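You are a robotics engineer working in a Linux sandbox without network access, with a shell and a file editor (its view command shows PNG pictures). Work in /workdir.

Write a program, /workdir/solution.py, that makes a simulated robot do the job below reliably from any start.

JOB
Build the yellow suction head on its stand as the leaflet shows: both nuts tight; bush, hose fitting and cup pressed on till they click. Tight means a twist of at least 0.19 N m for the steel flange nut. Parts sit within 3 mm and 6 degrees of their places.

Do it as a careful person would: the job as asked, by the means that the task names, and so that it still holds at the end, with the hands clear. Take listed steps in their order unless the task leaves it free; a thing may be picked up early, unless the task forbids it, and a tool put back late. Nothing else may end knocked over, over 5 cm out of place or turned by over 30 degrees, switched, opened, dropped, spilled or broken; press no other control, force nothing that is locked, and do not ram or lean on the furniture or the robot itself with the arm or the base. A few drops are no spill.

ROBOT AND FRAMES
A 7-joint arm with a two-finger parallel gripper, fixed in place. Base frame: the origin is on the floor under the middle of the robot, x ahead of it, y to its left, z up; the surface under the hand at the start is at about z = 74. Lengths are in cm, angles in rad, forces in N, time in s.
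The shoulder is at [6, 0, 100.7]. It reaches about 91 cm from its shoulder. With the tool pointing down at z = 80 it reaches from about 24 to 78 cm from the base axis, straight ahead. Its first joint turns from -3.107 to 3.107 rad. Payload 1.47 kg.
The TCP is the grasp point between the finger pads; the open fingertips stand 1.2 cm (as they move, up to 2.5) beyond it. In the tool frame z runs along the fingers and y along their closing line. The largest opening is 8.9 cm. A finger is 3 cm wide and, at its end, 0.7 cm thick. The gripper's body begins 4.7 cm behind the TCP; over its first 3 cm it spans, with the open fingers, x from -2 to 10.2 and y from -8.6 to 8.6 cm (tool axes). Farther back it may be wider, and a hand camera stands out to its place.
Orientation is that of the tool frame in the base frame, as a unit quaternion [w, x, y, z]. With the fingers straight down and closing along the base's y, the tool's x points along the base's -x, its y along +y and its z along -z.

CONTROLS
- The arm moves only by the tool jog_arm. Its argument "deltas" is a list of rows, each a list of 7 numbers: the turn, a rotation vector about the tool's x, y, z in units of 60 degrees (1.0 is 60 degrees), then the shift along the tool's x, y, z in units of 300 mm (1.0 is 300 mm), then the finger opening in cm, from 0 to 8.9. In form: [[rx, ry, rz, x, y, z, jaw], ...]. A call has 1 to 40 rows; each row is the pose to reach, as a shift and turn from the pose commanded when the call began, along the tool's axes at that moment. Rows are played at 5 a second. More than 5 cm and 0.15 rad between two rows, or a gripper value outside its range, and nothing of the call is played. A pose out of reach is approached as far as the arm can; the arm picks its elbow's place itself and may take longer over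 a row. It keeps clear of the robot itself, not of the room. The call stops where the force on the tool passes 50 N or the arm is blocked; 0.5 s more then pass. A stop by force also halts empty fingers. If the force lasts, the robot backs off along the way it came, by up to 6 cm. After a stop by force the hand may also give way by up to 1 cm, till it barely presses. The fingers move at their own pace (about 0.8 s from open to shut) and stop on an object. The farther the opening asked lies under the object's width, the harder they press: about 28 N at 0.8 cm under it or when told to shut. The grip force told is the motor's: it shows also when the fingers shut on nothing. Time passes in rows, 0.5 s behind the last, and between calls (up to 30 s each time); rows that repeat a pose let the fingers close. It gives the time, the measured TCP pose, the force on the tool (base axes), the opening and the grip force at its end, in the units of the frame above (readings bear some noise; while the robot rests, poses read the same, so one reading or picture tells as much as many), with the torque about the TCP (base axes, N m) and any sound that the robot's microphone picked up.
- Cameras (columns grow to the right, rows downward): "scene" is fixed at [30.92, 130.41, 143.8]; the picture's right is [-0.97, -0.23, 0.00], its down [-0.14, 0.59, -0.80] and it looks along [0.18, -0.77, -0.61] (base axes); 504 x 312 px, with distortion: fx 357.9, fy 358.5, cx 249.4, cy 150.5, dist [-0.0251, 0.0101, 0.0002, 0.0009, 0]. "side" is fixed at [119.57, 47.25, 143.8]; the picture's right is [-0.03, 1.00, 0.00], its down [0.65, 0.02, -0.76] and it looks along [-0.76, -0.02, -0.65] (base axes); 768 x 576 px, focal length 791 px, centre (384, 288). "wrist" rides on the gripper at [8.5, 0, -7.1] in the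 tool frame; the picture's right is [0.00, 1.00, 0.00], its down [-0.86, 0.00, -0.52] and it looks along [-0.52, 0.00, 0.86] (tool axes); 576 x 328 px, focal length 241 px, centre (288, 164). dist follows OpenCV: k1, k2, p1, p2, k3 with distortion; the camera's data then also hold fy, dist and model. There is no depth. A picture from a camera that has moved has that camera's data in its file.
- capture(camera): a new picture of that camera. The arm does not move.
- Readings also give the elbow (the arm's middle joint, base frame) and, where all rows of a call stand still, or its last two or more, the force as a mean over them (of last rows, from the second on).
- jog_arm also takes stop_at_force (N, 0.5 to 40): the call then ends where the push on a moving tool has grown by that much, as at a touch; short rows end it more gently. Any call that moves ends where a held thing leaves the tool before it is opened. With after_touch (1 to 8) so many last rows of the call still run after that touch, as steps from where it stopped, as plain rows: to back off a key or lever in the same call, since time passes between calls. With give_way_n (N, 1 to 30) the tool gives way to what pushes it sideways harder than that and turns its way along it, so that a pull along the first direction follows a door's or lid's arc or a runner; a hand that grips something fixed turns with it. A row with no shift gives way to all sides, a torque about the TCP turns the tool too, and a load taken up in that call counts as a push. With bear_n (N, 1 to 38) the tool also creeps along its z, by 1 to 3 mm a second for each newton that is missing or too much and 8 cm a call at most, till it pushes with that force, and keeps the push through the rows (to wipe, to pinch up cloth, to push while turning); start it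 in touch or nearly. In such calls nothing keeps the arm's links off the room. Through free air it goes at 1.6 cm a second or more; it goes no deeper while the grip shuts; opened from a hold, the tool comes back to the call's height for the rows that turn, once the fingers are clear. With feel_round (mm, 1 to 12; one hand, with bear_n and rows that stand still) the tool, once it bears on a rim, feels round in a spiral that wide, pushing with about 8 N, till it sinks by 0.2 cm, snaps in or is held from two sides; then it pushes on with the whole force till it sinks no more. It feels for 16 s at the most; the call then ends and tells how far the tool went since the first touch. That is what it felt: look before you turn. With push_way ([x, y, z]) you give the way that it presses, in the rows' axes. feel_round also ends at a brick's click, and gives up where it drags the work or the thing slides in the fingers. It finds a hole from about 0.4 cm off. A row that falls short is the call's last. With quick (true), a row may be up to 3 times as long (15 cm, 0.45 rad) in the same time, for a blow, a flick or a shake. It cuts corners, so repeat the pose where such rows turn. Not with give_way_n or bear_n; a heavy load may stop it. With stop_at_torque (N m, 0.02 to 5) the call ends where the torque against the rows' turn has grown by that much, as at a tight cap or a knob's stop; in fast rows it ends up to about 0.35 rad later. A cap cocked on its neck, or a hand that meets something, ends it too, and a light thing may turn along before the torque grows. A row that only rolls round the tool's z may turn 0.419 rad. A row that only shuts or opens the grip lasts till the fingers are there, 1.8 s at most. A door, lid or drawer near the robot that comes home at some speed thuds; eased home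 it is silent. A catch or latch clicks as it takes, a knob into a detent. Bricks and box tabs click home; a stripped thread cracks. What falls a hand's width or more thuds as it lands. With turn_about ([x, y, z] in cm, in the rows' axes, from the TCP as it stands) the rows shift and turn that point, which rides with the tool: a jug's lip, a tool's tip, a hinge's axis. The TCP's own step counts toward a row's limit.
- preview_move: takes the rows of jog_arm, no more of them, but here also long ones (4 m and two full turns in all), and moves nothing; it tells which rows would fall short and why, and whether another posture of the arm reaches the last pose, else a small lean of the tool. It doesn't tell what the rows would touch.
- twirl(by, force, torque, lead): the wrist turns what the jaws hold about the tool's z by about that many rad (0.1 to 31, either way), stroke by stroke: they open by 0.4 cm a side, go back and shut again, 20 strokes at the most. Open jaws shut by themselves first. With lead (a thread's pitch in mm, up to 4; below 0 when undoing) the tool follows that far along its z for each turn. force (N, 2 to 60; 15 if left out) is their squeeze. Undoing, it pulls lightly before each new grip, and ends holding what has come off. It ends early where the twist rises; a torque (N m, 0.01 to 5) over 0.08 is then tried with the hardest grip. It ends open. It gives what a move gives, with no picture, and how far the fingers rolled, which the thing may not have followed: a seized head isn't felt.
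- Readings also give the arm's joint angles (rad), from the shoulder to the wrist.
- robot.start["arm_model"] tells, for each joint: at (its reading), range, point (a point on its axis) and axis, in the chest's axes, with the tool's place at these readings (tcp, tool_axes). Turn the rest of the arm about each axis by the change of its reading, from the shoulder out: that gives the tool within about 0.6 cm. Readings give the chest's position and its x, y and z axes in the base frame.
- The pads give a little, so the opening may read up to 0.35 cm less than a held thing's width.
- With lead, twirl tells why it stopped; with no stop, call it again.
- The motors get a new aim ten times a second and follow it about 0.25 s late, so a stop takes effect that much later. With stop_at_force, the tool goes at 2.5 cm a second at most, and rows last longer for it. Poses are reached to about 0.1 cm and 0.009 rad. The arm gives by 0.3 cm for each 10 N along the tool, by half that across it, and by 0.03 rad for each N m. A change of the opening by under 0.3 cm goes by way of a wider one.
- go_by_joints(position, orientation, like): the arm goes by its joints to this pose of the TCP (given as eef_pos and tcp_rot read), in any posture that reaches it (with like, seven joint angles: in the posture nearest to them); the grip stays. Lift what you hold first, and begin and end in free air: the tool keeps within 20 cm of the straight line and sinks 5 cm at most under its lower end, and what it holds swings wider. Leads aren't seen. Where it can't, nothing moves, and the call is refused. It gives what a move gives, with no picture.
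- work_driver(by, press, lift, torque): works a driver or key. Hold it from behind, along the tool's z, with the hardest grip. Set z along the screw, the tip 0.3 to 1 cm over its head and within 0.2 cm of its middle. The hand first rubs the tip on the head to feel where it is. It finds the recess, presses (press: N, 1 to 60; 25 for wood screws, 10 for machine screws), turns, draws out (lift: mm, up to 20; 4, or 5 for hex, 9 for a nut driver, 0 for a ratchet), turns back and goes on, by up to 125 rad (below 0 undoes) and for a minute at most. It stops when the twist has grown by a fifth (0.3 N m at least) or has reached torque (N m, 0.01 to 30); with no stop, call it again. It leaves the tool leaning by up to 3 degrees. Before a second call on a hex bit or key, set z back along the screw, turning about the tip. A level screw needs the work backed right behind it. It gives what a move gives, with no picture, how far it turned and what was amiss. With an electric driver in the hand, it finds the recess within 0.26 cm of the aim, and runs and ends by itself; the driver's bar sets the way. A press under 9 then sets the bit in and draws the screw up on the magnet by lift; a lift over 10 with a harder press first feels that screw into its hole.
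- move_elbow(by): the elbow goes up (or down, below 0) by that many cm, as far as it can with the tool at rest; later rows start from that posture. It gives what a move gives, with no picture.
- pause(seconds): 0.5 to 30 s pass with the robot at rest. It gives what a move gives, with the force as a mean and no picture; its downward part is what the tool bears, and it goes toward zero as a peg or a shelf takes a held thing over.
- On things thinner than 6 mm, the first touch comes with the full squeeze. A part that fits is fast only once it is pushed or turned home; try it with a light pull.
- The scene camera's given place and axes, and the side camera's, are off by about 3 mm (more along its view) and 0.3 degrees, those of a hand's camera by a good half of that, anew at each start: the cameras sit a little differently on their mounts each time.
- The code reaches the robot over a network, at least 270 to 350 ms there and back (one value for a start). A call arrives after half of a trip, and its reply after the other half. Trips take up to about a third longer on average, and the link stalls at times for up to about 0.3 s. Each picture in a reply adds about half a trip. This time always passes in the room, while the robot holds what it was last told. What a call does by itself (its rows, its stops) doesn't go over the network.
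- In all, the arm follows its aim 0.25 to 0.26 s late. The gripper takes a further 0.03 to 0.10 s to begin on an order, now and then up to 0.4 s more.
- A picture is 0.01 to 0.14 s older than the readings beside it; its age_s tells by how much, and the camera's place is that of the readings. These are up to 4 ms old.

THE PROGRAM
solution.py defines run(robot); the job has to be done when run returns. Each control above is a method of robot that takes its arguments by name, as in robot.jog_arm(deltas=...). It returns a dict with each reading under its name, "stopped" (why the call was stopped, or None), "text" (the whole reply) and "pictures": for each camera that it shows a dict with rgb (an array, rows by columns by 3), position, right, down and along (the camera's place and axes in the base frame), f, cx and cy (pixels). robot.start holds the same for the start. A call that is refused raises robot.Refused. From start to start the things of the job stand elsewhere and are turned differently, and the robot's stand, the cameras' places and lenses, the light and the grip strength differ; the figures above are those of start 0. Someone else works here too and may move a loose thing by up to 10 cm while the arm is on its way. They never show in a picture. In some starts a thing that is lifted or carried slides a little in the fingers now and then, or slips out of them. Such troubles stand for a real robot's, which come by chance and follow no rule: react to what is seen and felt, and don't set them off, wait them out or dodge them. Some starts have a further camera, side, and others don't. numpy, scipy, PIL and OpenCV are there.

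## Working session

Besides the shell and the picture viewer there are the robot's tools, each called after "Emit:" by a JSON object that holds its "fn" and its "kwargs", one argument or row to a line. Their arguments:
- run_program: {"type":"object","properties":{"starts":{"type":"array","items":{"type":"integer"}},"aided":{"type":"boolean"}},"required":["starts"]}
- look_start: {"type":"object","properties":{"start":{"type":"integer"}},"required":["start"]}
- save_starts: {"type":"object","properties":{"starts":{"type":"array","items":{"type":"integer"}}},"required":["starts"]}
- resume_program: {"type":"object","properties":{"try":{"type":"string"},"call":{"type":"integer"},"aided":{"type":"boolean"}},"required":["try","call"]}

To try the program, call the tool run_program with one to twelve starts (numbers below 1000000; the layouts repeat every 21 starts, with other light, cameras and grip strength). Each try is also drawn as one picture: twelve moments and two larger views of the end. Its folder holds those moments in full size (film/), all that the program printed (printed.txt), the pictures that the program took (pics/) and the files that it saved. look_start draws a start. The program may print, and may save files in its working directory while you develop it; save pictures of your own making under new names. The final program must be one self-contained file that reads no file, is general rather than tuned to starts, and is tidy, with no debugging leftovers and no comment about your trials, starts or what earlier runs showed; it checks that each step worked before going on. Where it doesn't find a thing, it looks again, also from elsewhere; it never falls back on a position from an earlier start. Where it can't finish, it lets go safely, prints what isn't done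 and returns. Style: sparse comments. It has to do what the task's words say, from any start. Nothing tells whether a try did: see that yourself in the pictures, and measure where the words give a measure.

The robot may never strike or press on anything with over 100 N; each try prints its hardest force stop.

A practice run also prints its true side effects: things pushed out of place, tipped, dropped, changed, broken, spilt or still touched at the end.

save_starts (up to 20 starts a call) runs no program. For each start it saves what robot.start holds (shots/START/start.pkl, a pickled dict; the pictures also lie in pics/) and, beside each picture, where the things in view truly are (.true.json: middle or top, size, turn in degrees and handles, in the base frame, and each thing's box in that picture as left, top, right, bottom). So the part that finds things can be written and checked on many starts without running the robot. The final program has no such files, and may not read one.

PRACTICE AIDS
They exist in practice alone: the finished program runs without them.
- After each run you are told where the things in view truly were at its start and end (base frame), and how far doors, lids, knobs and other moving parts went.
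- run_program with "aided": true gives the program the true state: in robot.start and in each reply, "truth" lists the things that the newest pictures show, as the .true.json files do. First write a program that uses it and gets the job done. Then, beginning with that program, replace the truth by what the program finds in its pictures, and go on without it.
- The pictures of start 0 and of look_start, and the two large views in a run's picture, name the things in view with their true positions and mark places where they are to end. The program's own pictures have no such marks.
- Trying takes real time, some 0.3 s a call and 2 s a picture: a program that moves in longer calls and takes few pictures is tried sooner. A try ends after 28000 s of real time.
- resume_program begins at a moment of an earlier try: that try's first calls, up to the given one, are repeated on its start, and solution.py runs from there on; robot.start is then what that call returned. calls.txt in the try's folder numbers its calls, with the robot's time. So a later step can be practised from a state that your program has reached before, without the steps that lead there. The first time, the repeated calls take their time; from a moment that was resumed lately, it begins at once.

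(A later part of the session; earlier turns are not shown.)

Emit:
{"fn": "run_program", "kwargs": {
  "starts": [6,8,13,18],
  "aided": true
}}

```text
start 6: the program ran to its end; ended at 1382 s after 420 calls; force stops 0; side effects: none; picture: runs/018_start6/film.png
truly, at the start (base frame, cm): flange disc middle [47.0, 25.8, 75.2], turned -35.0 degrees; suction arm middle [25.4, 54.1, 76.1], turned 45.0 degrees; cup stem middle [56.8, 37.1, 76.9], turned 121.0 degrees; steel flange nut middle [46.2, 50.5, 75.1], turned 138.0 degrees; steel flange nut middle [53.8, 46.6, 74.7], turned -177.0 degrees; guide bush middle [37.3, 33.7, 75.8], turned 120.0 degrees; hose fitting middle [40.9, 52.4, 76.2], turned -54.0 degrees; suction cup middle [51.7, 31.6, 75.9], turned -28.0 degrees; flange stand middle [38.8, 44.2, 78.7], turned -45.0 degrees; suction head board middle [38.2, 41.7, 75.5], turned -45.0 degrees; suction head leaflet middle [8.5, 70.5, 85.1], turned -47.0 degrees
truly, at the end (base frame, cm): flange disc middle [35.7, 47.3, 80.2], turned -45.0 degrees; suction arm middle [39.0, 44.0, 81.1], turned -45.0 degrees; cup stem middle [43.8, 39.2, 82.7], turned 136.0 degrees; steel flange nut middle [37.4, 49.1, 82.3], turned 109.0 degrees; steel flange nut middle [33.8, 45.5, 82.3], turned -159.0 degrees; guide bush middle [43.7, 39.1, 81.7], turned -141.0 degrees; hose fitting middle [40.4, 42.5, 82.1], turned -52.0 degrees; suction cup middle [43.8, 39.2, 85.2], turned -70.0 degrees; flange stand middle [38.8, 44.1, 78.7], turned -45.0 degrees; suction head board middle [38.2, 41.7, 75.5], turned -45.0 degrees; grey spacer middle [60.4, 51.0, 74.8], turned -45.0 degrees; riser block middle [53.9, 18.1, 75.4], turned -43.0 degrees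; metal card middle [65.5, 50.2, 74.3], turned -45.0 degrees; grey spacer middle [64.5, 55.2, 74.8], turned -45.0 degrees
173 the flange nut has left the fingers
180 looking for the flange nut
297 looking for the guide bush

start 8: the program ran to its end; ended at 1775 s after 511 calls; force stops 0; side effects: none; picture: runs/018_start8/film.png
truly, at the start (base frame, cm): flange disc middle [43.3, 32.0, 75.2], turned 131.0 degrees; suction arm middle [21.8, 57.6, 76.1], turned 45.0 degrees; cup stem middle [34.3, 59.1, 76.9], turned 134.0 degrees; steel flange nut middle [38.8, 56.4, 75.0], turned -71.0 degrees; steel flange nut middle [53.8, 45.1, 74.7], turned 86.0 degrees; guide bush middle [27.4, 44.8, 75.8], turned 56.0 degrees; hose fitting middle [53.7, 34.9, 76.2], turned 122.0 degrees; suction cup middle [49.2, 50.6, 75.1], turned 18.0 degrees; flange stand middle [35.3, 47.7, 78.7], turned -45.0 degrees; suction head board middle [34.6, 45.3, 75.5], turned -45.0 degrees; suction head leaflet middle [4.1, 73.8, 85.1], turned -44.0 degrees
truly, at the end (base frame, cm): flange disc middle [32.1, 51.0, 80.2], turned 135.0 degrees; suction arm middle [35.4, 47.5, 81.1], turned -46.0 degrees; cup stem middle [34.3, 59.0, 76.9], turned 134.0 degrees; steel flange nut middle [33.9, 52.7, 82.3], turned 16.0 degrees; steel flange nut middle [30.4, 49.1, 82.3], turned 74.0 degrees; guide bush middle [27.5, 44.8, 75.8], turned 56.0 degrees; hose fitting middle [36.9, 46.0, 82.1], turned 173.0 degrees; suction cup middle [49.2, 50.6, 75.1], turned 18.0 degrees; flange stand middle [35.3, 47.7, 78.7], turned -45.0 degrees; suction head board middle [34.7, 45.2, 75.5], turned -45.0 degrees; grey spacer middle [56.8, 54.5, 74.8], turned -45.0 degrees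; riser block middle [50.3, 21.7, 75.4], turned -43.0 degrees; metal card middle [62.0, 53.8, 74.3], turned -45.0 degrees; grey spacer middle [61.0, 58.7, 74.8], turned -45.0 degrees
233 the guide bush isn't where it was
260 the guide bush isn't where it was
267 looking for the guide bush
296 the guide bush isn't where it was
309 looking for the guide bush
338 the guide bush isn't where it was
351 looking for the guide bush
381 the guide bush isn't where it was
394 looking for the guide bush
424 the guide bush isn't where it was
437 looking for the guide bush
467 the guide bush isn't where it was
480 looking for the guide bush
509 the guide bush isn't where it was
509 gave up on the guide bush; not done: guide bush, cup stem, suction cup

start 13: the program ran to its end; ended at 1277 s after 389 calls; force stops 0; side effects: none; picture: runs/018_start13/film.png
truly, at the start (base frame, cm): flange disc middle [47.0, 32.9, 75.2], turned -35.0 degrees; suction arm middle [25.4, 61.2, 76.1], turned 45.0 degrees; cup stem middle [49.6, 45.7, 76.9], turned 132.0 degrees; steel flange nut middle [24.0, 49.0, 75.5], turned 58.0 degrees; steel flange nut middle [33.4, 46.2, 75.5], turned -127.0 degrees; guide bush middle [46.1, 57.2, 75.1], turned 133.0 degrees; hose fitting middle [39.0, 36.5, 76.2], turned 172.0 degrees; suction cup middle [56.9, 42.7, 75.9], turned 164.0 degrees; riser block middle [53.9, 25.2, 75.4], turned -43.0 degrees
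truly, at the end (base frame, cm): flange disc middle [35.5, 54.5, 80.2], turned -45.0 degrees; suction arm middle [38.8, 51.1, 81.1], turned -46.0 degrees; cup stem middle [43.6, 46.2, 82.7], turned 134.0 degrees; steel flange nut middle [37.3, 56.2, 82.3], turned 18.0 degrees; steel flange nut middle [33.8, 52.7, 82.3], turned -146.0 degrees; guide bush middle [43.5, 46.2, 81.7], turned -9.0 degrees; hose fitting middle [40.3, 49.5, 82.1], turned 178.0 degrees; suction cup middle [43.6, 46.2, 85.2], turned 163.0 degrees; flange stand middle [38.7, 51.3, 78.7], turned -45.0 degrees; suction head board middle [38.1, 48.8, 75.5], turned -45.0 degrees; grey spacer middle [60.4, 58.1, 74.8], turned -45.0 degrees; riser block middle [53.9, 25.2, 75.4], turned -43.0 degrees; metal card middle [65.5, 57.3, 74.3], turned -45.0 degrees; grey spacer middle [64.5, 62.3, 74.8], turned -45.0 degrees

start 18: the program ran to its end; ended at 1530 s after 433 calls; force stops 0; side effects: none; picture: runs/018_start18/film.png
truly, at the start (base frame, cm): flange disc middle [48.8, 21.1, 75.2], turned -98.0 degrees; suction arm middle [28.9, 50.6, 76.1], turned 45.0 degrees; cup stem middle [57.1, 43.1, 76.1], turned -162.0 degrees; steel flange nut middle [32.0, 40.2, 75.5], turned 56.0 degrees; steel flange nut middle [44.6, 51.0, 75.1], turned -49.0 degrees; guide bush middle [64.2, 34.5, 75.0], turned -171.0 degrees; hose fitting middle [56.7, 24.2, 76.2], turned 160.0 degrees; suction cup middle [55.9, 30.5, 75.9], turned 78.0 degrees; suction head leaflet middle [14.6, 70.5, 85.1], turned -45.0 degrees; flange stand middle [42.3, 40.7, 78.7], turned -45.0 degrees
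truly, at the end (base frame, cm): flange disc middle [39.2, 43.9, 80.2], turned -46.0 degrees; suction arm middle [42.5, 40.4, 81.1], turned -46.0 degrees; cup stem middle [47.2, 35.5, 82.7], turned -165.0 degrees; steel flange nut middle [37.4, 42.1, 82.3], turned 58.0 degrees; steel flange nut middle [41.0, 45.6, 82.3], turned -47.0 degrees; guide bush middle [47.2, 35.6, 81.7], turned 36.0 degrees; hose fitting middle [43.9, 38.9, 82.1], turned 156.0 degrees; suction cup middle [47.2, 35.5, 85.2], turned 163.0 degrees; flange stand middle [42.3, 40.6, 78.7], turned -46.0 degrees; suction head board middle [41.7, 38.2, 75.5], turned -45.0 degrees; grey spacer middle [63.9, 47.5, 74.8], turned -45.0 degrees; riser block middle [57.4, 14.6, 75.4], turned -43.0 degrees; metal card middle [69.1, 46.7, 74.3], turned -45.0 degrees; metal card middle [69.1, 46.7, 74.2], turned -45.0 degrees; metal card middle [69.1, 46.6, 74.0], turned -45.0 degrees; grey spacer middle [68.1, 51.7, 74.8], turned -45.0 degrees
218 the flange nut isn't home
```

```bash
cd /workdir && wc -l src/*.py && ls runs | tail -20
```

```text
  189 src/a_geom.py
  134 src/b_view.py
  460 src/c_find.py
  149 src/d_hand.py
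  174 src/e_plan.py
  508 src/f_job.py
 1614 total
008_start8
008_start9
009_start15
010_start15
011_start15
012_start15
013_start7
014_start7
015_start12
015_start20
016_start12
016_start20
017_start13
017_start4
017_start6
017_start8
018_start13
018_start18
018_start6
018_start8
```

```bash
cd /workdir && cat src/f_job.py
```

```text
class Step:
    """A part's seat in the stand's frame, and how far above it the part first meets what it goes on."""

    def __init__(self, kind, xy, height, sink):
        self.kind, self.seat, self.sink = kind, np.array([*xy, height]), sink
        self.clicks = kind in (FITTING, BUSH, CUP)
        self.on_arm = xy in (FITTING_HOLE, BUSH_HOLE)


STEPS = [Step(DISC, (0, 0), DISC_TOP, 2.8), Step(ARM, (0, 0), ARM_TOP, 2.0),
         Step(NUT, STUDS[0], ARM_TOP + 0.7, 1.0), Step(NUT, STUDS[1], ARM_TOP + 0.7, 1.0),
         Step(FITTING, FITTING_HOLE, ARM_TOP + 0.55, 0.9), Step(BUSH, BUSH_HOLE, ARM_TOP + 0.1, 0.9),
         Step(STEM, BUSH_HOLE, ARM_TOP + 1.13, 2.1), Step(CUP, BUSH_HOLE, ARM_TOP + 3.62, 0.75)]
# x and y in the stand's frame, the side that the camera looks from, and its slant in degrees.
SURVEY = [(2, 0, 240, 26), (6, 0, 180, 31), (-5, 2, 90, 6), (-4, 13, 90, 3), (9, 14, 90, 3),
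          (22, 13, 90, 3), (21, 2, 90, 6), (8, 0, 90, 6), (0, 0, 0, 21), (8, 0, -10, 41)]
BOARD_HEIGHT, HIGH = 74.8, 31.0
NUT_PITCH, NUT_TORQUE = 1.0, 0.3
# Where a part doesn't go on, it is tried a little to the side (x, y) and turned.
TRIES = ((0, 0, 0), (0, 0, 0), (0.1, 0, 0.02), (-0.1, 0, -0.02), (0, 0.1, 0), (0, -0.1, 0))
LOOKING = 4.0
TOPPLING = np.radians(105)  # Let go at this tilt, a part comes to lie on its side.


class Job:
    def __init__(self, robot):
        self.robot, self.hand = robot, Hand(robot)
        self.mount = np.zeros(6)
        self.bench = self.hold = self.white = None
        self.built = {}
        self.hints, self.doubts = [], []

    def look(self):
        reply = self.robot.capture(camera="wrist")
        self.hand.listen(reply)
        return View(reply["pictures"]["wrist"], self.hand.width, self.mount, self.white)

    def planner(self, *but):
        return Planner(self.hand, self.bench, but)

    def missing(self):
        return [step.kind for step in STEPS if step not in self.built]

    def check_grip(self):
        if self.hold and self.hand.width < self.hold.kind.width - 0.55:
            kind, self.hold, self.hints = self.hold.kind, None, []
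            raise Trouble(f"the {kind.name} has left the fingers")

    def overhead(self, bearing):
        return np.r_[(self.hand.shoulder + yawed(bearing) @ [43, 0, 0])[:2], BOARD_HEIGHT + HIGH]

    def untangle(self, at, axes):
        """High over everything, puts the arm in the posture that leads to this pose."""
        hand = self.hand
        hand.move(hand.within(np.r_[hand.at[:2], BOARD_HEIGHT + HIGH], hand.axes), step=2, stop_at_force=10)
        over = hand.within(np.r_[at[:2], BOARD_HEIGHT + HIGH], axes, 30, 60)
        like = hand.posture(over, axes)
        if hand.at[2] > BOARD_HEIGHT + HIGH - 4 and like is not None:
            hand.note(self.robot.go_by_joints(
                position=over.tolist(), like=like.tolist(),
                orientation=np.roll(Rotation.from_matrix(axes).as_quat(), 1).tolist()))
        elif abs(hand.joints[6]) > 2.5:
            hand.roll_to(np.clip(hand.joints[6], -1.5, 1.5))

    def travel(self, at, axes, jaw=None):
        hand = self.hand
        for attempt in range(4):
            if attempt > 1:
                self.untangle(at, axes)
            hand.play(self.planner().route(at, axes, hand.width if jaw is None else jaw, self.hold), jaw)
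            self.check_grip()
            if "force" in hand.stopped or "blocked" in hand.stopped:
                break
            if np.linalg.norm(hand.at - at) < 0.8 and np.linalg.norm(turn_of(hand.axes.T @ axes)) < 0.05:
                return
        raise Trouble(f"the arm didn't get there ({hand.stopped})")

    def lift(self, by=3.0):
        hand = self.hand
        way = unit(UP - hand.axes[2, 1] * hand.axes[:, 1])
        hand.move(hand.within(hand.at + by * way, hand.axes, 22, 64.5), step=0.5, stop_at_force=12)
        self.check_grip()

    def glance(self, bearing):
        """Looks down from high up for the stand."""
        hand = self.hand
        hand.move(np.r_[hand.at[:2], max(hand.at[2], BOARD_HEIGHT + HIGH)], step=3)
        hand.move(self.overhead(bearing), pointing(bearing, 0.44), step=3, jaw=OPEN)
        return find_stand(self.look(), BOARD_HEIGHT)

    def find_bench(self):
        first = self.hand.bearing(self.hand.at)
        for side in (0, 0.5, -0.5, 1.0, -1.0):
            rough = self.glance(first + side)
            self.bench = rough and self.glance(self.hand.bearing(rough.world(4.5, 0, 0)))
            if self.bench:
                views = self.survey()
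                self.bench, mount = calibrate(views, self.bench, self.mount)
                if support(views, self.bench.bodies()) > 0.3:
                    self.mount, self.white = mount, np.median([view.white for view in views], axis=0)
                    return views
        self.bench = None
        raise Trouble("the stand wasn't found")

    def survey(self, shift=0):
        views = []
        for x, y, side, slant in SURVEY:
            pose = self.planner().view_pose(self.bench.world(x + shift / 8, y - abs(shift) / 6, 0),
                                            self.bench.yaw + np.radians(side + shift), slant, (24, 28), OPEN)
            if pose:
                self.travel(*pose, OPEN)
                views.append(self.look())
        return views

    def take_stock(self, views, first=False):
        bench, missing = self.bench, self.missing()
        bench.parts = list(self.built.values())
        plates = [find_plate(views, bench, kind) for kind in missing if kind.flat]
        bench.parts += [plate for plate in plates if plate]
        if first:
            self.bench, self.mount = calibrate(views, bench, self.mount)
        bench = self.bench
        small = [kind for kind in dict.fromkeys(missing) if not kind.flat]
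        self.hints = [part for part in bench.parts if part not in self.built.values()]
        self.hints += [part for part in possible_parts(views, bench, small) if not any(
            np.linalg.norm(part.origin - other.origin) < 1.2 for other in self.built.values())]
        bench.parts += choose_parts(self.hints, [kind for kind in missing if not kind.flat], bench.parts)

    def touch_base(self):
        """Ties the camera's heights to the arm's."""
        hand, spot = self.hand, self.bench.world(10.5, 0, BASE_TOP)
        if self.bench.near(spot, 4):
            return
        at = spot + (fingertip(0) + 0.8) * UP
        self.travel(at + 1.5 * UP, self.planner().upright(at, 0), 0)
        hand.move(at - 1.3 * UP, step=0.15, stop_at_force=2)
        hand.bear(3)
        rise = spot[2] + fingertip(hand.width) - hand.at[2]
        self.lift()
        if abs(rise) < 0.5:
            hand.offset[2] += rise
            hand.at[2] += rise

    def views_of(self, point, ranges=(13.5, 16, 19, 23), count=3):
        """Pictures of a point from sides well apart."""
        hand, planner, options = self.hand, self.planner(), []
        for side in np.radians(np.arange(-135, 136, 22.5)):
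            for slant in (32, 15):
                pose = planner.view_pose(point, hand.bearing(point) + side, slant, ranges, LOOKING)
                eye = pose and pose[0] + pose[1] @ LENS_AT
                if pose and self.bench.in_sight(eye, point, self.bench.near(point)):
                    options.append((side, pose, eye - point))
                    break
        chosen = []
        while options and len(chosen) < count:
            def worth(option):
                spread = min([between(unit(option[2]), unit(other[2])) for other in chosen] + [0.8])
                return spread - 0.03 * np.linalg.norm(option[2]) - 0.04 * abs(abs(option[0]) - 0.8)
            chosen.append(options.pop(max(range(len(options)), key=lambda k: worth(options[k]))))
        twist = hand.split(hand.at, hand.axes)[1]
        chosen.sort(key=lambda option: option[0], reverse=twist > 0)
        views = []
        for _, pose, _ in chosen:
            self.travel(*pose, LOOKING)
            views.append(self.look())
        hand.raise_elbow()
        return views

    def forget(self, point, within=1.5):
        kept = self.built.values()
        self.hints = [hint for hint in self.hints if np.linalg.norm(hint.origin - point) > within]
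        self.bench.parts = [part for part in self.bench.parts
                            if part in kept or part not in self.bench.near(point, within)]

    def remember(self, part):
        self.forget(part.origin)
        self.hints.insert(0, part)
        self.bench.parts.append(part)

    def inspect(self, hint):
        """Looks closely at what may be a part."""
        if hint.kind.flat:
            views = self.views_of(hint.origin, (17, 20, 24))
            found = [fit_again(views, hint)] if views else []
        else:
            views = self.views_of(hint.origin)
            kinds = [kind for kind in dict.fromkeys(self.missing()) if not kind.flat]
            found = recognise(views, self.bench, hint.origin, kinds) if len(views) > 1 else []
        self.forget(hint.origin)
        if not found or found[0].merit < 0.3:
            return None, views
        part = self.bench.grounded(fit_again(views, found[0]))
        self.remember(part)
        return part, views

    def find(self, kind):
        for shift in (0, 20, -20, None):
            for _ in range(4):
                hints = [hint for hint in self.hints if hint.kind is kind]
                if hints:
                    part, views = self.inspect(next((h for h in hints if h in self.bench.parts), hints[0]))
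                    if part and part.kind is kind:
                        return part, views
            if shift is not None:
                print(f"looking for the {kind.name}")
                self.take_stock(self.survey(shift))
        raise Trouble(f"the {kind.name} wasn't found")

    def take(self, part, views, plan):
        hand, kind = self.hand, part.kind
        at, axes = plan.hold.pose(*plan.start)
        way = unit(UP - axes[2, 1] * axes[:, 1])
        self.travel(hand.within(at + 3 * way, axes, 22, 64.5), axes, plan.open_at_start)
        view = self.look()
        self.forget(part.origin)
        if view.shows(part.origin) and support([view], [part.body]) < 0.35 * support(views, [part.body]):
            raise Trouble(f"the {kind.name} isn't where it was")
        seen = self.bench.grounded(fit_again(views + [view], part))
        change = seen.axes @ part.axes.T if kind.flat else turn(swing(part.axis, seen.axis))
        part = seen
        at, axes = plan.hold.pose(change @ plan.start[0], part.origin)
        hand.move(at, axes, step=0.3, stop_at_force=4)
        if hand.stopped and hand.at[2] > at[2] + 0.25:
            self.remember(part)
            raise Trouble(f"the fingers met something beside the {kind.name}")
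        if not hand.stopped:
            hand.settle(at, axes, stop_at_force=4)
        hand.grip(kind.width - 1.3, 5)
        if abs(hand.width - kind.width) > 0.3:
            hand.grip(plan.open_at_start)
            self.remember(part)
            raise Trouble(f"the grip on the {kind.name} failed")
        self.hold = Hold(kind, plan.hold.axes, (part.origin - hand.at) @ hand.axes * [1, 0, 1])
        self.lift()

    def follow_slide(self):
        hand = self.hand
        thought = self.hold.part(hand.at, hand.axes)
        seen = fit_held(self.look(), thought, hand.axes)
        moved = np.linalg.norm(seen.origin - thought.origin) > 0.15 or between(seen.axis, thought.axis) > 0.07
        sure = seen.merit > 0.55 and seen.kind.flat or seen.merit > 0.4 and seen.kind is CUP
        if sure or moved and seen.merit > (0.4 if seen.kind.flat else 0.22):
            self.hold = Hold(seen.kind, hand.axes.T @ seen.axes, (seen.origin - hand.at) @ hand.axes)

    def hover(self, axes, origin):
        """Brings the held part to this pose, from above."""
        self.travel(*self.hold.pose(axes, origin + 1.3 * UP))
        self.follow_slide()
        at, tool = self.hold.pose(axes, origin)
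        for above in (0.6, 0.3, 0.1):
            self.hand.move(at + above * UP, tool, step=0.3, stop_at_force=4)
        self.hand.settle(at, tool, stop_at_force=4)
        self.check_grip()

    def let_go(self, opening):
        self.hand.grip(opening, 4)
        self.hold = None
        self.lift()

    def free_places(self, kind, tilt):
        """Poses in which a part can rest on a clear, flat patch."""
        solids = np.array(self.bench.solids())
        room = 1.5 + (kind.shape.radius + 1 if not kind.flat else 3.5)
        spots = []
        for floor in (0.0, TABLE):
            grid = plan_grid(-8, 27, -11, 16, floor, 1.0).reshape(-1, 3)
            around = grid[:, None] + ring(room - 1.2, -0.2, 2)[0]
            good = (distance_to(solids[solids[:, 6] > floor + 0.1], grid + 0.1 * UP) > room)
            good &= (distance_to(SURFACES, around) < 0).all(1)
            spots += [self.bench.world(*spot) for spot in grid[good]]
        chosen = []
        for spot in sorted(spots, key=lambda spot: abs(apart(spot, self.hand.shoulder) - 52)):
            if len(chosen) < 4 and all(apart(spot, other) > 6 for other in chosen):
                chosen.append(spot)
        frames = [tilted(yaw, tilt) @ yawed(spin) for yaw in np.radians(np.arange(0, 360, 30))
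                  for spin in ((0, np.pi) if np.sin(tilt) > 0.1 else (0,))]
        drop = kind.shape.thickness if kind.flat else kind.shape.drop(frames[0][:, 2])
        return [(frame, spot + (drop + air) * UP, 4 * air) for spot in chosen for frame in frames
                for air in ((0, 0.3, 0.6, 1.0) if tilt > 1.2 else (0,))]

    def set_down(self, axes, origin, opening):
        self.hover(axes, origin + 0.8 * UP)
        self.hand.move(self.hand.at - 1.4 * UP, step=0.1, stop_at_force=2)
        kind = self.hold.kind
        self.let_go(opening)
        self.remember(Part(kind, axes, origin, 1.0))

    def seat_of(self, step):
        if not step.on_arm:
            return self.bench.world(*step.seat)
        arm = self.built[STEPS[1]]
        return np.r_[(arm.origin + arm.axes[:, 0] * step.seat[0])[:2], self.bench.origin[2] + step.seat[2]]

    def halfway(self, planner, part):
        """A plan that leaves a part nearer upright, or at least where there is more room."""
        kind = part.kind
        tilts = [tilt for tilt in (*kind.rests, TOPPLING) if part.tilt - 2.0 < tilt < part.tilt - 0.3]
        places = [(axes, origin, extra + 2 * tilt) for tilt in tilts
                  for axes, origin, extra in self.free_places(kind, tilt)]
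        return (planner.transfer(part, places, 18.0)
                or planner.transfer(part, self.free_places(kind, at_rest(part).tilt), 18.0))

    def fetch(self, step, part, views):
        """Takes the step's part so that it can go on its seat, turning it over first if need be."""
        kind = step.kind
        end = self.seat_of(step) + (0.55 if kind is NUT else 0) * UP
        seats = [(self.bench.axes @ yawed(spin), end, 0) for spin in kind.same]
        for _ in range(4):
            if not part:
                part, views = self.find(kind)
            planner = self.planner(part)
            plan = planner.transfer(part, seats)
            if plan:
                self.take(part, views, plan)
                return plan
            plan = self.halfway(planner, part)
            if not plan:
                break
            self.take(part, views, plan)
            self.set_down(*plan.end, plan.open_at_end)
            part = None
        raise Trouble(f"no way to take the {kind.name}")

    def put_on(self, step, plan):
        hand, seat = self.hand, self.seat_of(step)
        entered = step.sink - 0.2 if step.kind is NUT else min(0.6 * step.sink, 0.8)

        def rise():
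            self.check_grip()
            return self.hold.part(hand.at, hand.axes).origin[2] - seat[2]

        def lower(force):
            hand.move(hand.at - (rise() + 0.4) * UP, step=0.1, stop_at_force=force)

        for x, y, twist in TRIES:
            self.hover(yawed(twist) @ plan.end[0], seat + (x, y, step.sink + 0.25))
            lower(3)
            if entered < rise() < step.sink - 0.4:
                lower(6)
            if rise() > entered:
                hand.bear(6, 4, feel_round=4)
                if entered < rise() < step.sink - 0.4:
                    lower(6)
            if rise() < entered:
                break
            self.lift(1.5 + step.sink - rise())
        else:
            raise Trouble(f"the {step.kind.name} didn't go on")
        if step.kind is not NUT and rise() > 0.15:
            lower(5)
        self.let_go(plan.open_at_end)

    def fit_on_seat(self, views, step):
        """The best fit of a step's part on or over its seat. Till the nuts hold it, the arm droops."""
        fit = fit_plate if step.kind.flat else fit_part
        guesses = [Part(step.kind, self.bench.axes @ turn([0, droop, spin]),
                        self.seat_of(step) + (rise + 3.4 * droop) * UP)
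                   for rise in np.arange(0, step.sink + 0.2, 0.35) for spin in step.kind.shape.spins
                   for droop in ((0, 0.05, 0.1, 0.15) if step.kind is ARM else (0,))]
        best = max((fit(views, guess, lean=0.05) for guess in guesses), key=lambda part: part.merit)
        if best.merit < 0.33 and not step.kind.flat:
            crooked = [Part(step.kind, tilted(yaw, 0.25), guess.origin + 0.2 * yawed(yaw)[:, 0])
                       for guess in guesses for yaw in range(6)]
            best = max([best] + [fit(views, guess) for guess in crooked], key=lambda part: part.merit)
        return best

    def follow_stand(self, views):
        bench, x = self.bench, follow(views, self.bench)
        self.bench = bench.shifted(x)
        for step, part in self.built.items():
            bench.parts.remove(part)
            self.built[step] = (self.fit_on_seat(views, step) if step.kind is ARM else Part(
                part.kind, yawed(x[3]) @ part.axes, self.bench.world(*bench.local(part.origin))))
        self.bench.parts = bench.parts + list(self.built.values())

    def on_seat(self, step):
        """The step's part if it shows on or over its seat, and the pictures."""
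        ghost = Part(step.kind, self.bench.axes, self.seat_of(step) + 0.5 * step.sink * UP)
        self.bench.parts.append(ghost)
        try:
            views = self.views_of(ghost.origin, (15, 18, 22))
        finally:
            self.bench.parts.remove(ghost)
        self.follow_stand(views)
        part = self.fit_on_seat(views, step)
        there = part.merit > (0.4 if step.kind.flat else 0.25) and apart(part.origin, self.seat_of(step)) < 0.4 + part.tilt
        return (part if there else None), views

    def seated(self, step, part):
        droop = np.clip(-part.axes[2, 0], 0, 0.2) if step.kind is ARM else 0
        return (np.linalg.norm(part.origin - 3.4 * droop * UP - self.seat_of(step)) < 0.25
                and part.tilt < 0.09 + droop)

    def tighten(self, nut):
        hand = self.hand
        at = nut.origin + (fingertip(NUT.width) - 0.05) * UP
        axes = self.planner().upright(at, LOOKING)
        self.travel(at + 2.5 * UP, axes, LOOKING)
        hand.move(at, axes, step=0.3, stop_at_force=4)
        if hand.stopped:
            raise Trouble("the fingers met something beside the nut")
        hand.settle(at, axes)
        hand.grip(NUT.width - 1.3, 5)
        wrist = hand.joints[6]
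        for _ in range(5):
            hand.note(self.robot.twirl(by=18, force=20, torque=NUT_TORQUE, lead=NUT_PITCH))
            if hand.stopped:
                break
        tight = "rose" in hand.stopped
        self.let_go(LOOKING)
        hand.roll_to(wrist)
        return tight

    def press(self, part, done):
        """Pushes on a part's top with the shut fingertips, harder till done() holds."""
        hand = self.hand
        top = 0 if part.kind.flat else part.shape.high
        at = part.origin + (top + fingertip(0) + 0.7) * UP
        axes = self.planner().upright(at, 0)
        self.travel(at + 1.5 * UP, axes, 0)
        hand.settle(at, axes, 0.1, step=0.3, stop_at_force=3)
        hand.move(at - 3 * UP, axes, step=0.1, stop_at_force=4)
        for force in (7, 12, 18):
            if not done():
                hand.bear(force)
        self.lift()

    def recover(self):
        self.lift()
        if self.hold:
            kind, planner = self.hold.kind, self.planner()
            hands = [(0, kind.width + 1.0, finger_points(kind.width + 1.0))]
            for tilt in kind.rests:
                options = planner.options(self.hold, self.free_places(kind, tilt))
                _, place, opening = planner.best(self.hold, options, hands, np.inf)
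                if place:
                    return self.set_down(*place, opening)
            self.hand.move(self.hand.at - 20 * UP, step=0.4, stop_at_force=3)
            self.let_go(kind.width + 1.0)

    def unclicked(self, step):
        """How many of the parts up to this one have yet to click, going by the sounds."""
        return sum(each.clicks for each in {*self.built, step}) - self.hand.clicks + self.hand.pops

    def press_home(self, step, part):
        """Presses a part, and any other that has popped out meanwhile."""
        if self.seated(step, part) or step.clicks:
            self.press(part, lambda: self.unclicked(step) <= 0)
        else:
            self.press(part, lambda: False)
        for other in self.built.values():
            if other.kind is FITTING and self.unclicked(step) > 0:
                self.press(other, lambda: self.unclicked(step) <= 0)

    def build(self, step):
        part, views, pops, tight = None, [], self.hand.pops, step.kind is not NUT
        for attempt in range(8):
            try:
                if attempt:
                    self.recover()
                    part, views = self.on_seat(step)
                if not part or (attempt % 3 == 2 and step.kind is not NUT):
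                    self.put_on(step, self.fetch(step, part, views))
                    part, views = self.on_seat(step)
                if not part:
                    raise Trouble(f"the {step.kind.name} isn't on its seat")
                if step.kind is NUT:
                    tight = self.tighten(part)
                    part, views = self.on_seat(step)
                elif self.unclicked(step) > 0 or self.hand.pops > pops or not self.seated(step, part):
                    self.press_home(step, part)
                    part, views = self.on_seat(step)
                if not (part and tight and self.seated(step, part)):
                    raise Trouble(f"the {step.kind.name} isn't home")
                if self.unclicked(step) > 0:
                    if attempt < 3:
                        raise Trouble("a click is missing")
                    self.doubts.append(f"no click was heard at the {step.kind.name}")
                self.hand.clicks += self.unclicked(step)
                self.built[step] = part
                self.bench.parts.append(part)
                print(f"{step.kind.name}: done")
                return
            except (Trouble, self.robot.Refused) as trouble:
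                print(trouble)
        raise Trouble(f"gave up on the {step.kind.name}")

    def clear_away(self):
        if self.bench:
            self.recover()
            self.travel(self.bench.world(6, -3, 25), pointing(self.hand.bearing(self.bench.origin)), OPEN)


def run(robot):
    job = Job(robot)
    try:
        job.take_stock(job.find_bench(), first=True)
        job.touch_base()
        for step in STEPS:
            job.build(step)
    except (Trouble, robot.Refused) as trouble:
        print(f"{trouble}; not done: {', '.join(kind.name for kind in job.missing())}")
    for doubt in job.doubts:
        print(doubt)
    try:
        job.clear_away()
    except (Trouble, robot.Refused) as trouble:
        print(trouble)
```

```bash
cd /workdir && cat src/a_geom.py src/b_view.py
```

```text
"""Builds the yellow suction head on its stand. Lengths are in cm, forces in N."""
import cv2
import numpy as np
from scipy.spatial.transform import Rotation

UP = np.array([0.0, 0.0, 1.0])


class Trouble(Exception):
    pass


def unit(v):
    v = np.asarray(v, float)
    return v / np.maximum(np.linalg.norm(v, axis=-1, keepdims=True), 1e-9)


def turn(vector):
    return Rotation.from_rotvec(vector).as_matrix()


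def turn_of(matrix):
    return Rotation.from_matrix(matrix).as_rotvec()


def yawed(angle):
    c, s = np.cos(angle), np.sin(angle)
    return np.array([[c, -s, 0], [s, c, 0], [0, 0, 1.0]])


def wrap(angle, period=2 * np.pi):
    return (angle + period / 2) % period - period / 2


def heading(v):
    return np.arctan2(v[1], v[0])


def apart(a, b):
    return np.hypot(a[0] - b[0], a[1] - b[1])


def between(a, b):
    return np.arccos(np.clip(np.dot(a, b), -1, 1))


def tilted(yaw, tilt):
    """A frame whose z leans by tilt toward yaw."""
    return yawed(yaw) @ turn([0, tilt, 0])


def swing(start, end):
    """The least turn that takes one direction to another."""
    return unit(np.cross(start, end)) * between(start, end)


def pointing(yaw, pitch=0.0):
    """Tool down, its camera toward yaw; a positive pitch lifts the camera."""
    return yawed(yaw) @ np.diag([1.0, -1.0, -1.0]) @ turn([0, pitch, 0])


def ring(radius, z=0.0, spacing=0.1):
    a = np.linspace(0, 2 * np.pi, max(12, int(2 * np.pi * radius / spacing)), endpoint=False)
    c, s = np.cos(a), np.sin(a)
    return np.c_[radius * c, radius * s, np.full(len(a), z)], np.c_[-s, c, 0 * a]


def segment(start, end, spacing=0.1):
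    count = max(2, int(np.linalg.norm(end - start) / spacing))
    share = (np.arange(count)[:, None] + 0.5) / count
    return start + share * (end - start), np.tile(unit(end - start), (count, 1))


class Turned:
    """A round part, given by the (radius, z) outline of its half section."""
    spins = (0.0,)

    def __init__(self, section, spacing=0.1):
        self.section = np.array(section, float)
        self.spacing = spacing
        self.radius = self.section[:, 0].max()
        self.low, self.high = self.section[:, 1].min(), self.section[:, 1].max()
        cells = np.round((self.section - [0, self.low]) * 100).astype(np.int32) + [0, 5]
        solid = cv2.fillPoly(np.zeros(cells.max(0)[::-1] + 6, np.uint8), [cells], 1)
        self.solid = cv2.erode(solid, np.ones((3, 3), np.uint8)) > 0
        self.skin = np.vstack([ring(r, z, 1.0)[0] for r, z in self.section])
        self.outlines = {}

    def contains(self, points):
        r = np.minimum(np.hypot(points[..., 0], points[..., 1]) * 100, self.solid.shape[1] - 1)
        z = np.clip((points[..., 2] - self.low) * 100 + 5.5, 0, self.solid.shape[0] - 1)
        return self.solid[z.astype(int), r.astype(int)]

    def outline_at(self, degrees):
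        eye = tilted(0, np.radians(degrees))[:, 2]
        pieces = [ring(r, z, self.spacing) for r, z in self.section if r > 0]
        for (r0, z0), (r1, z1) in zip(self.section, self.section[1:]):
            if z1 - z0 < 0.15 or abs((r1 - r0) * eye[2]) >= (z1 - z0) * eye[0]:
                continue
            graze = np.arccos((r1 - r0) * eye[2] / ((z1 - z0) * eye[0]))
            pieces += [segment(yawed(a) @ [r0, 0, z0], yawed(a) @ [r1, 0, z1], self.spacing)
                       for a in (graze, -graze)]
        return self.unhidden(pieces, eye)

    def unhidden(self, pieces, eye):
        points, tangents = (np.vstack(x) for x in zip(*pieces))
        rays = points[:, None] + np.arange(0.04, 2 * self.radius + 2, 0.04)[:, None] * eye
        seen = ~self.contains(rays).any(1)
        return points[seen], tangents[seen]

    def outline(self, eye):
        """The edge points and their tangents that show from eye, in the part's frame."""
        degrees = 3 * round(np.degrees(between(unit(eye), UP)) / 3)
        if degrees not in self.outlines:
            self.outlines[degrees] = self.outline_at(degrees)
        spin = yawed(heading(eye)).T
        return tuple(x @ spin for x in self.outlines[degrees])

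    def drop(self, axis):
        """How far the lowest point lies under the origin."""
        return np.max(self.section[:, 0] * np.hypot(*axis[:2]) - self.section[:, 1] * axis[2])


class Hexed(Turned):
    """A round part whose widest stretch is a hexagon, its flats facing along x."""
    spins = np.radians([0, 15, 30, 45])

    def outline(self, eye):
        eye, pieces = unit(eye), []
        low, high = self.section[self.section[:, 0] == self.radius, 1]
        facing = [np.cos(k * np.pi / 3 - heading(eye)) > 0 for k in range(6)]
        corners = [yawed((k - 0.5) * np.pi / 3) @ [1.155 * self.radius, 0, 0] for k in range(7)]
        for k in range(6):
            if facing[k] or facing[k - 1]:
                pieces.append(segment(corners[k] + low * UP, corners[k] + high * UP))
            pieces += [segment(corners[k] + z * UP, corners[k + 1] + z * UP)
                       for z, end in ((low, -1), (high, 1)) if facing[k] or end * eye[2] > 0]
        points, tangents = super().outline(eye)
        slim = np.hypot(points[:, 0], points[:, 1]) < self.radius - 0.05
        flats = self.unhidden(pieces, eye)
        return np.vstack([points[slim], flats[0]]), np.vstack([tangents[slim], flats[1]])


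class Plate:
    """A flat part whose top is at z = 0: the hull of some circles, with holes."""
    spins = (0.0,)

    def __init__(self, circles, thickness, holes=(), spacing=0.25):
        self.spacing, self.thickness = spacing, thickness
        cloud = np.vstack([ring(r, 0, 0.02)[0][:, :2] + (x, y) for x, y, r in circles])
        hull = cloud[cv2.convexHull(cloud.astype(np.float32), returnPoints=False)[:, 0]]
        hull = np.vstack([hull, hull[:1]])
        way = np.r_[0, np.cumsum(np.linalg.norm(np.diff(hull, axis=0), axis=1))]
        at = np.arange(0, way[-1], spacing)
        self.rim = np.c_[np.interp(at, way, hull[:, 0]), np.interp(at, way, hull[:, 1]), 0 * at]
        self.along = unit(np.roll(self.rim, -1, 0) - np.roll(self.rim, 1, 0))
        self.skin = self.rim[::4] - thickness * UP
        self.holes = [(ring(r)[0] + (x, y, 0), ring(r)[1]) for x, y, r in holes]

    def outline(self, eye):
        facing = np.sum((eye - self.rim) * np.cross(self.along, UP), axis=1) > 0
        pieces = [(self.rim - np.outer(facing * self.thickness, UP), self.along), *self.holes]
        return tuple(np.vstack(x) for x in zip(*pieces))


def oblong(x0, x1, y0, y1, radius):
    return [(x, y, radius) for x in (x0 + radius, x1 - radius) for y in (y0 + radius, y1 - radius)]


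def fingertip(opening):
    """How far the fingertips stand beyond the TCP."""
    return np.sqrt(5.47 ** 2 - (opening / 2 - 0.9) ** 2) - 2.94


def finger_boxes(opening):
    y, z = opening / 2, fingertip(opening)
    one = [((-1.5, 1.5), (y, y + 0.7), (z - 3.8, z)),
           ((-1.0, 1.0), (y + 0.4, y + 1.35), (z - 4.0, z - 0.6)),
           ((-1.5, 1.5), (y - 0.1, y + 2.0), (z - 5.4, z - 3.7)),
           ((-1.5, 1.5), (y + 0.5, y + 3.3), (z - 7.0, z - 4.9)),
           ((-0.7, 0.7), (y + 2.0, y + 4.6), (z - 8.5, z - 5.8))]
    return one + [(xs, (-ys[1], -ys[0]), zs) for xs, ys, zs in one]


def box_points(box, spacing):
    axes = [np.linspace(a, b, int((b - a) / spacing) + 2) for a, b in box]
    return np.stack(np.meshgrid(*axes), -1).reshape(-1, 3)


LENS_AT = np.array([8.5, 0.0, -7.1])
LENS_AXES = np.array([[0, 1, 0], [-0.8558, 0, -0.5174], [-0.5174, 0, 0.8558]]).T


class View:
    """A picture of the hand camera. mount corrects the camera's place and turn."""

    def __init__(self, picture, opening, mount, white=None):
        self.given = (np.array(picture["position"], float),
                      np.array([picture[k] for k in ("right", "down", "along")], float).T)
        self.f = picture["f"]
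        self.middle = np.array([picture["cx"], picture["cy"]]) - 0.5
        self.remount(mount)
        self.rgb = np.asarray(picture["rgb"], np.float32)
        self.free = np.ones(self.rgb.shape[:2], np.uint8)
        for box in finger_boxes(opening):
            seen = (box_points(box, 9) - LENS_AT) @ LENS_AXES
            corners = np.round(self.middle + self.f * seen[:, :2] / seen[:, 2:]).astype(np.int32)
            cv2.fillConvexPoly(self.free, cv2.convexHull(corners), 0)
        self.free = cv2.erode(self.free, np.ones((11, 11), np.uint8), borderValue=0)
        pixels = self.rgb[self.free > 0][::7]
        level = np.percentile(pixels.mean(1), 75)
        bright = pixels[pixels.mean(1) >= level]
        palest = np.median(bright[bright[:, 2] >= np.median(bright[:, 2])], axis=0)
        self.white = np.maximum(palest, 60) if white is None else white
        smooth = cv2.GaussianBlur(self.rgb * (200 / max(level, 60)), (0, 0), 0.6)
        self.gx = cv2.Scharr(smooth, -1, 1, 0, scale=1 / 32)
        self.gy = cv2.Scharr(smooth, -1, 0, 1, scale=1 / 32)
        xx, yy, xy = (self.gx ** 2).mean(2), (self.gy ** 2).mean(2), (self.gx * self.gy).mean(2)
        norm = self.free / (xx + yy + 0.4 * cv2.GaussianBlur(xx + yy, (0, 0), 1.5) + 4.0 ** 2)
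        self.edges = np.dstack([(xx - yy) * norm, 2 * xy * norm]).astype(np.float32)

    def remount(self, mount):
        place, axes = self.given
        self.eye, self.axes = place + axes @ mount[:3], axes @ turn(mount[3:6])

    def project(self, points):
        seen = (points - self.eye) @ self.axes
        return self.middle + self.f * seen[..., :2] / np.maximum(seen[..., 2:], 0.5)

    def read(self, image, pixels):
        pixels = np.asarray(pixels, np.float32)
        flat = pixels.reshape(-1, pixels.shape[-2] if pixels.ndim > 1 else 1, 2)
        values = cv2.remap(image, flat, None, cv2.INTER_LINEAR)
        return values.reshape(pixels.shape[:-1] + image.shape[2:])

    def shows(self, points):
        return self.read(self.free, self.project(points)) > 0

    def trace(self, shape, axes, origin):
        """A shape's outline: its own points, their pixels, normals and lengths in pixels."""
        points, tangents = shape.outline(np.linalg.solve(axes, self.eye - origin))
        pixels = self.project(points @ axes.T + origin)
        step = self.project((points + 0.01 * tangents) @ axes.T + origin) - pixels
        return points, pixels, unit(step[:, ::-1] * [1, -1]), 10 * np.hypot(*step.T)

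    def nearest_edges(self, pixels, normals, reach):
        """Along each normal: the offset of the best edge, its weight and its bright side."""
        steps = np.arange(-reach - 0.5, reach + 0.6, 0.5)
        probes = pixels[:, None] + steps[:, None] * normals[:, None]
        gx, gy = self.read(self.gx, probes), self.read(self.gy, probes)
        nx, ny = normals.T[:, :, None, None]
        across, along = gx * nx + gy * ny, gx * ny - gy * nx
        size = np.sqrt((across ** 2).mean(2))
        peak = (size[:, 1:-1] >= size[:, :-2]) & (size[:, 1:-1] > size[:, 2:])
        merit = peak * np.sqrt(size[:, 1:-1]) * np.exp(-0.7 * (steps[1:-1] / reach) ** 2)
        rows, best = np.arange(len(pixels)), merit.argmax(1) + 1
        a, b, c = (size[rows, best + k] for k in (-1, 0, 1))
        offset = steps[best] + np.clip(0.25 * (a - c) / np.minimum(a - 2 * b + c, -1e-6), -0.5, 0.5)
        weight = b ** 2 / (b ** 2 + 4 * (along[rows, best] ** 2).mean(1) + 8.0 ** 2)
        weight *= peak.any(1) * self.read(self.free, pixels)
        return offset, weight, np.sign(across[rows, best].sum(1))


def doubled(normals):
    nx, ny = normals.T
    return np.c_[nx * nx - ny * ny, 2 * nx * ny]


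def support(views, bodies):
    """The share of the bodies' outlines that lies on edges in the pictures."""
    found = total = 1e-6
    for view in views:
        for body in bodies:
            _, pixels, normals, lengths = view.trace(*body)
            found += lengths @ np.sum(view.read(view.edges, pixels) * doubled(normals), axis=1)
            total += lengths @ view.read(view.free, pixels)
    return found / total


def refine(views, build, start, spread, reaches=(3, 2, 1.5, 1.5), remount=False):
    """Moves the bodies of build(x) onto the edges; with remount, x ends with the camera's mount."""
    x, spread = np.array(start, float), np.array(spread, float)
    for reach in reaches:
        terms = []
        for view in views:
            if remount:
                view.remount(x[-6:])
            for index, body in enumerate(build(x)):
                points, pixels, normals, _ = view.trace(*body)
                offset, weight, bright = view.nearest_edges(pixels, normals, reach)
                good = weight > 0.1
                terms.append((view, index, points[good], normals[good],
                              (np.sum(pixels * normals, axis=1) + offset)[good],
                              weight[good], bright[good]))
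        weights = np.concatenate([t[5] for t in terms])
        bright = np.concatenate([t[6] for t in terms])

        def misfit(values):
            bodies = build(values)
            if remount:
                for each in views:
                    each.remount(values[-6:])
            return np.concatenate([
                np.sum(v.project(p @ bodies[i][1].T + bodies[i][2]) * n, axis=1) - aim
                for v, i, p, n, aim, _, _ in terms])

        errors = misfit(x)
        # The last column is the bloom that shifts every edge toward its dark side.
        slopes = np.column_stack([(misfit(x + d) - errors) * 100 for d in np.diag(spread / 100)]
                                 + [0.3 * bright])
        prior = np.r_[(x - start) / spread, 0]
        step = np.zeros(len(prior))
        for _ in range(6):
            w = weights / (1 + ((errors + slopes @ step) / (0.3 * reach)) ** 2) ** 2
            step = -np.linalg.solve(slopes.T @ (slopes * w[:, None]) + np.eye(len(step)),
                                    slopes.T @ (w * errors) + prior)
        x = x + step[:-1] * spread
    if remount:
        for view in views:
            view.remount(x[-6:])
    return x
```

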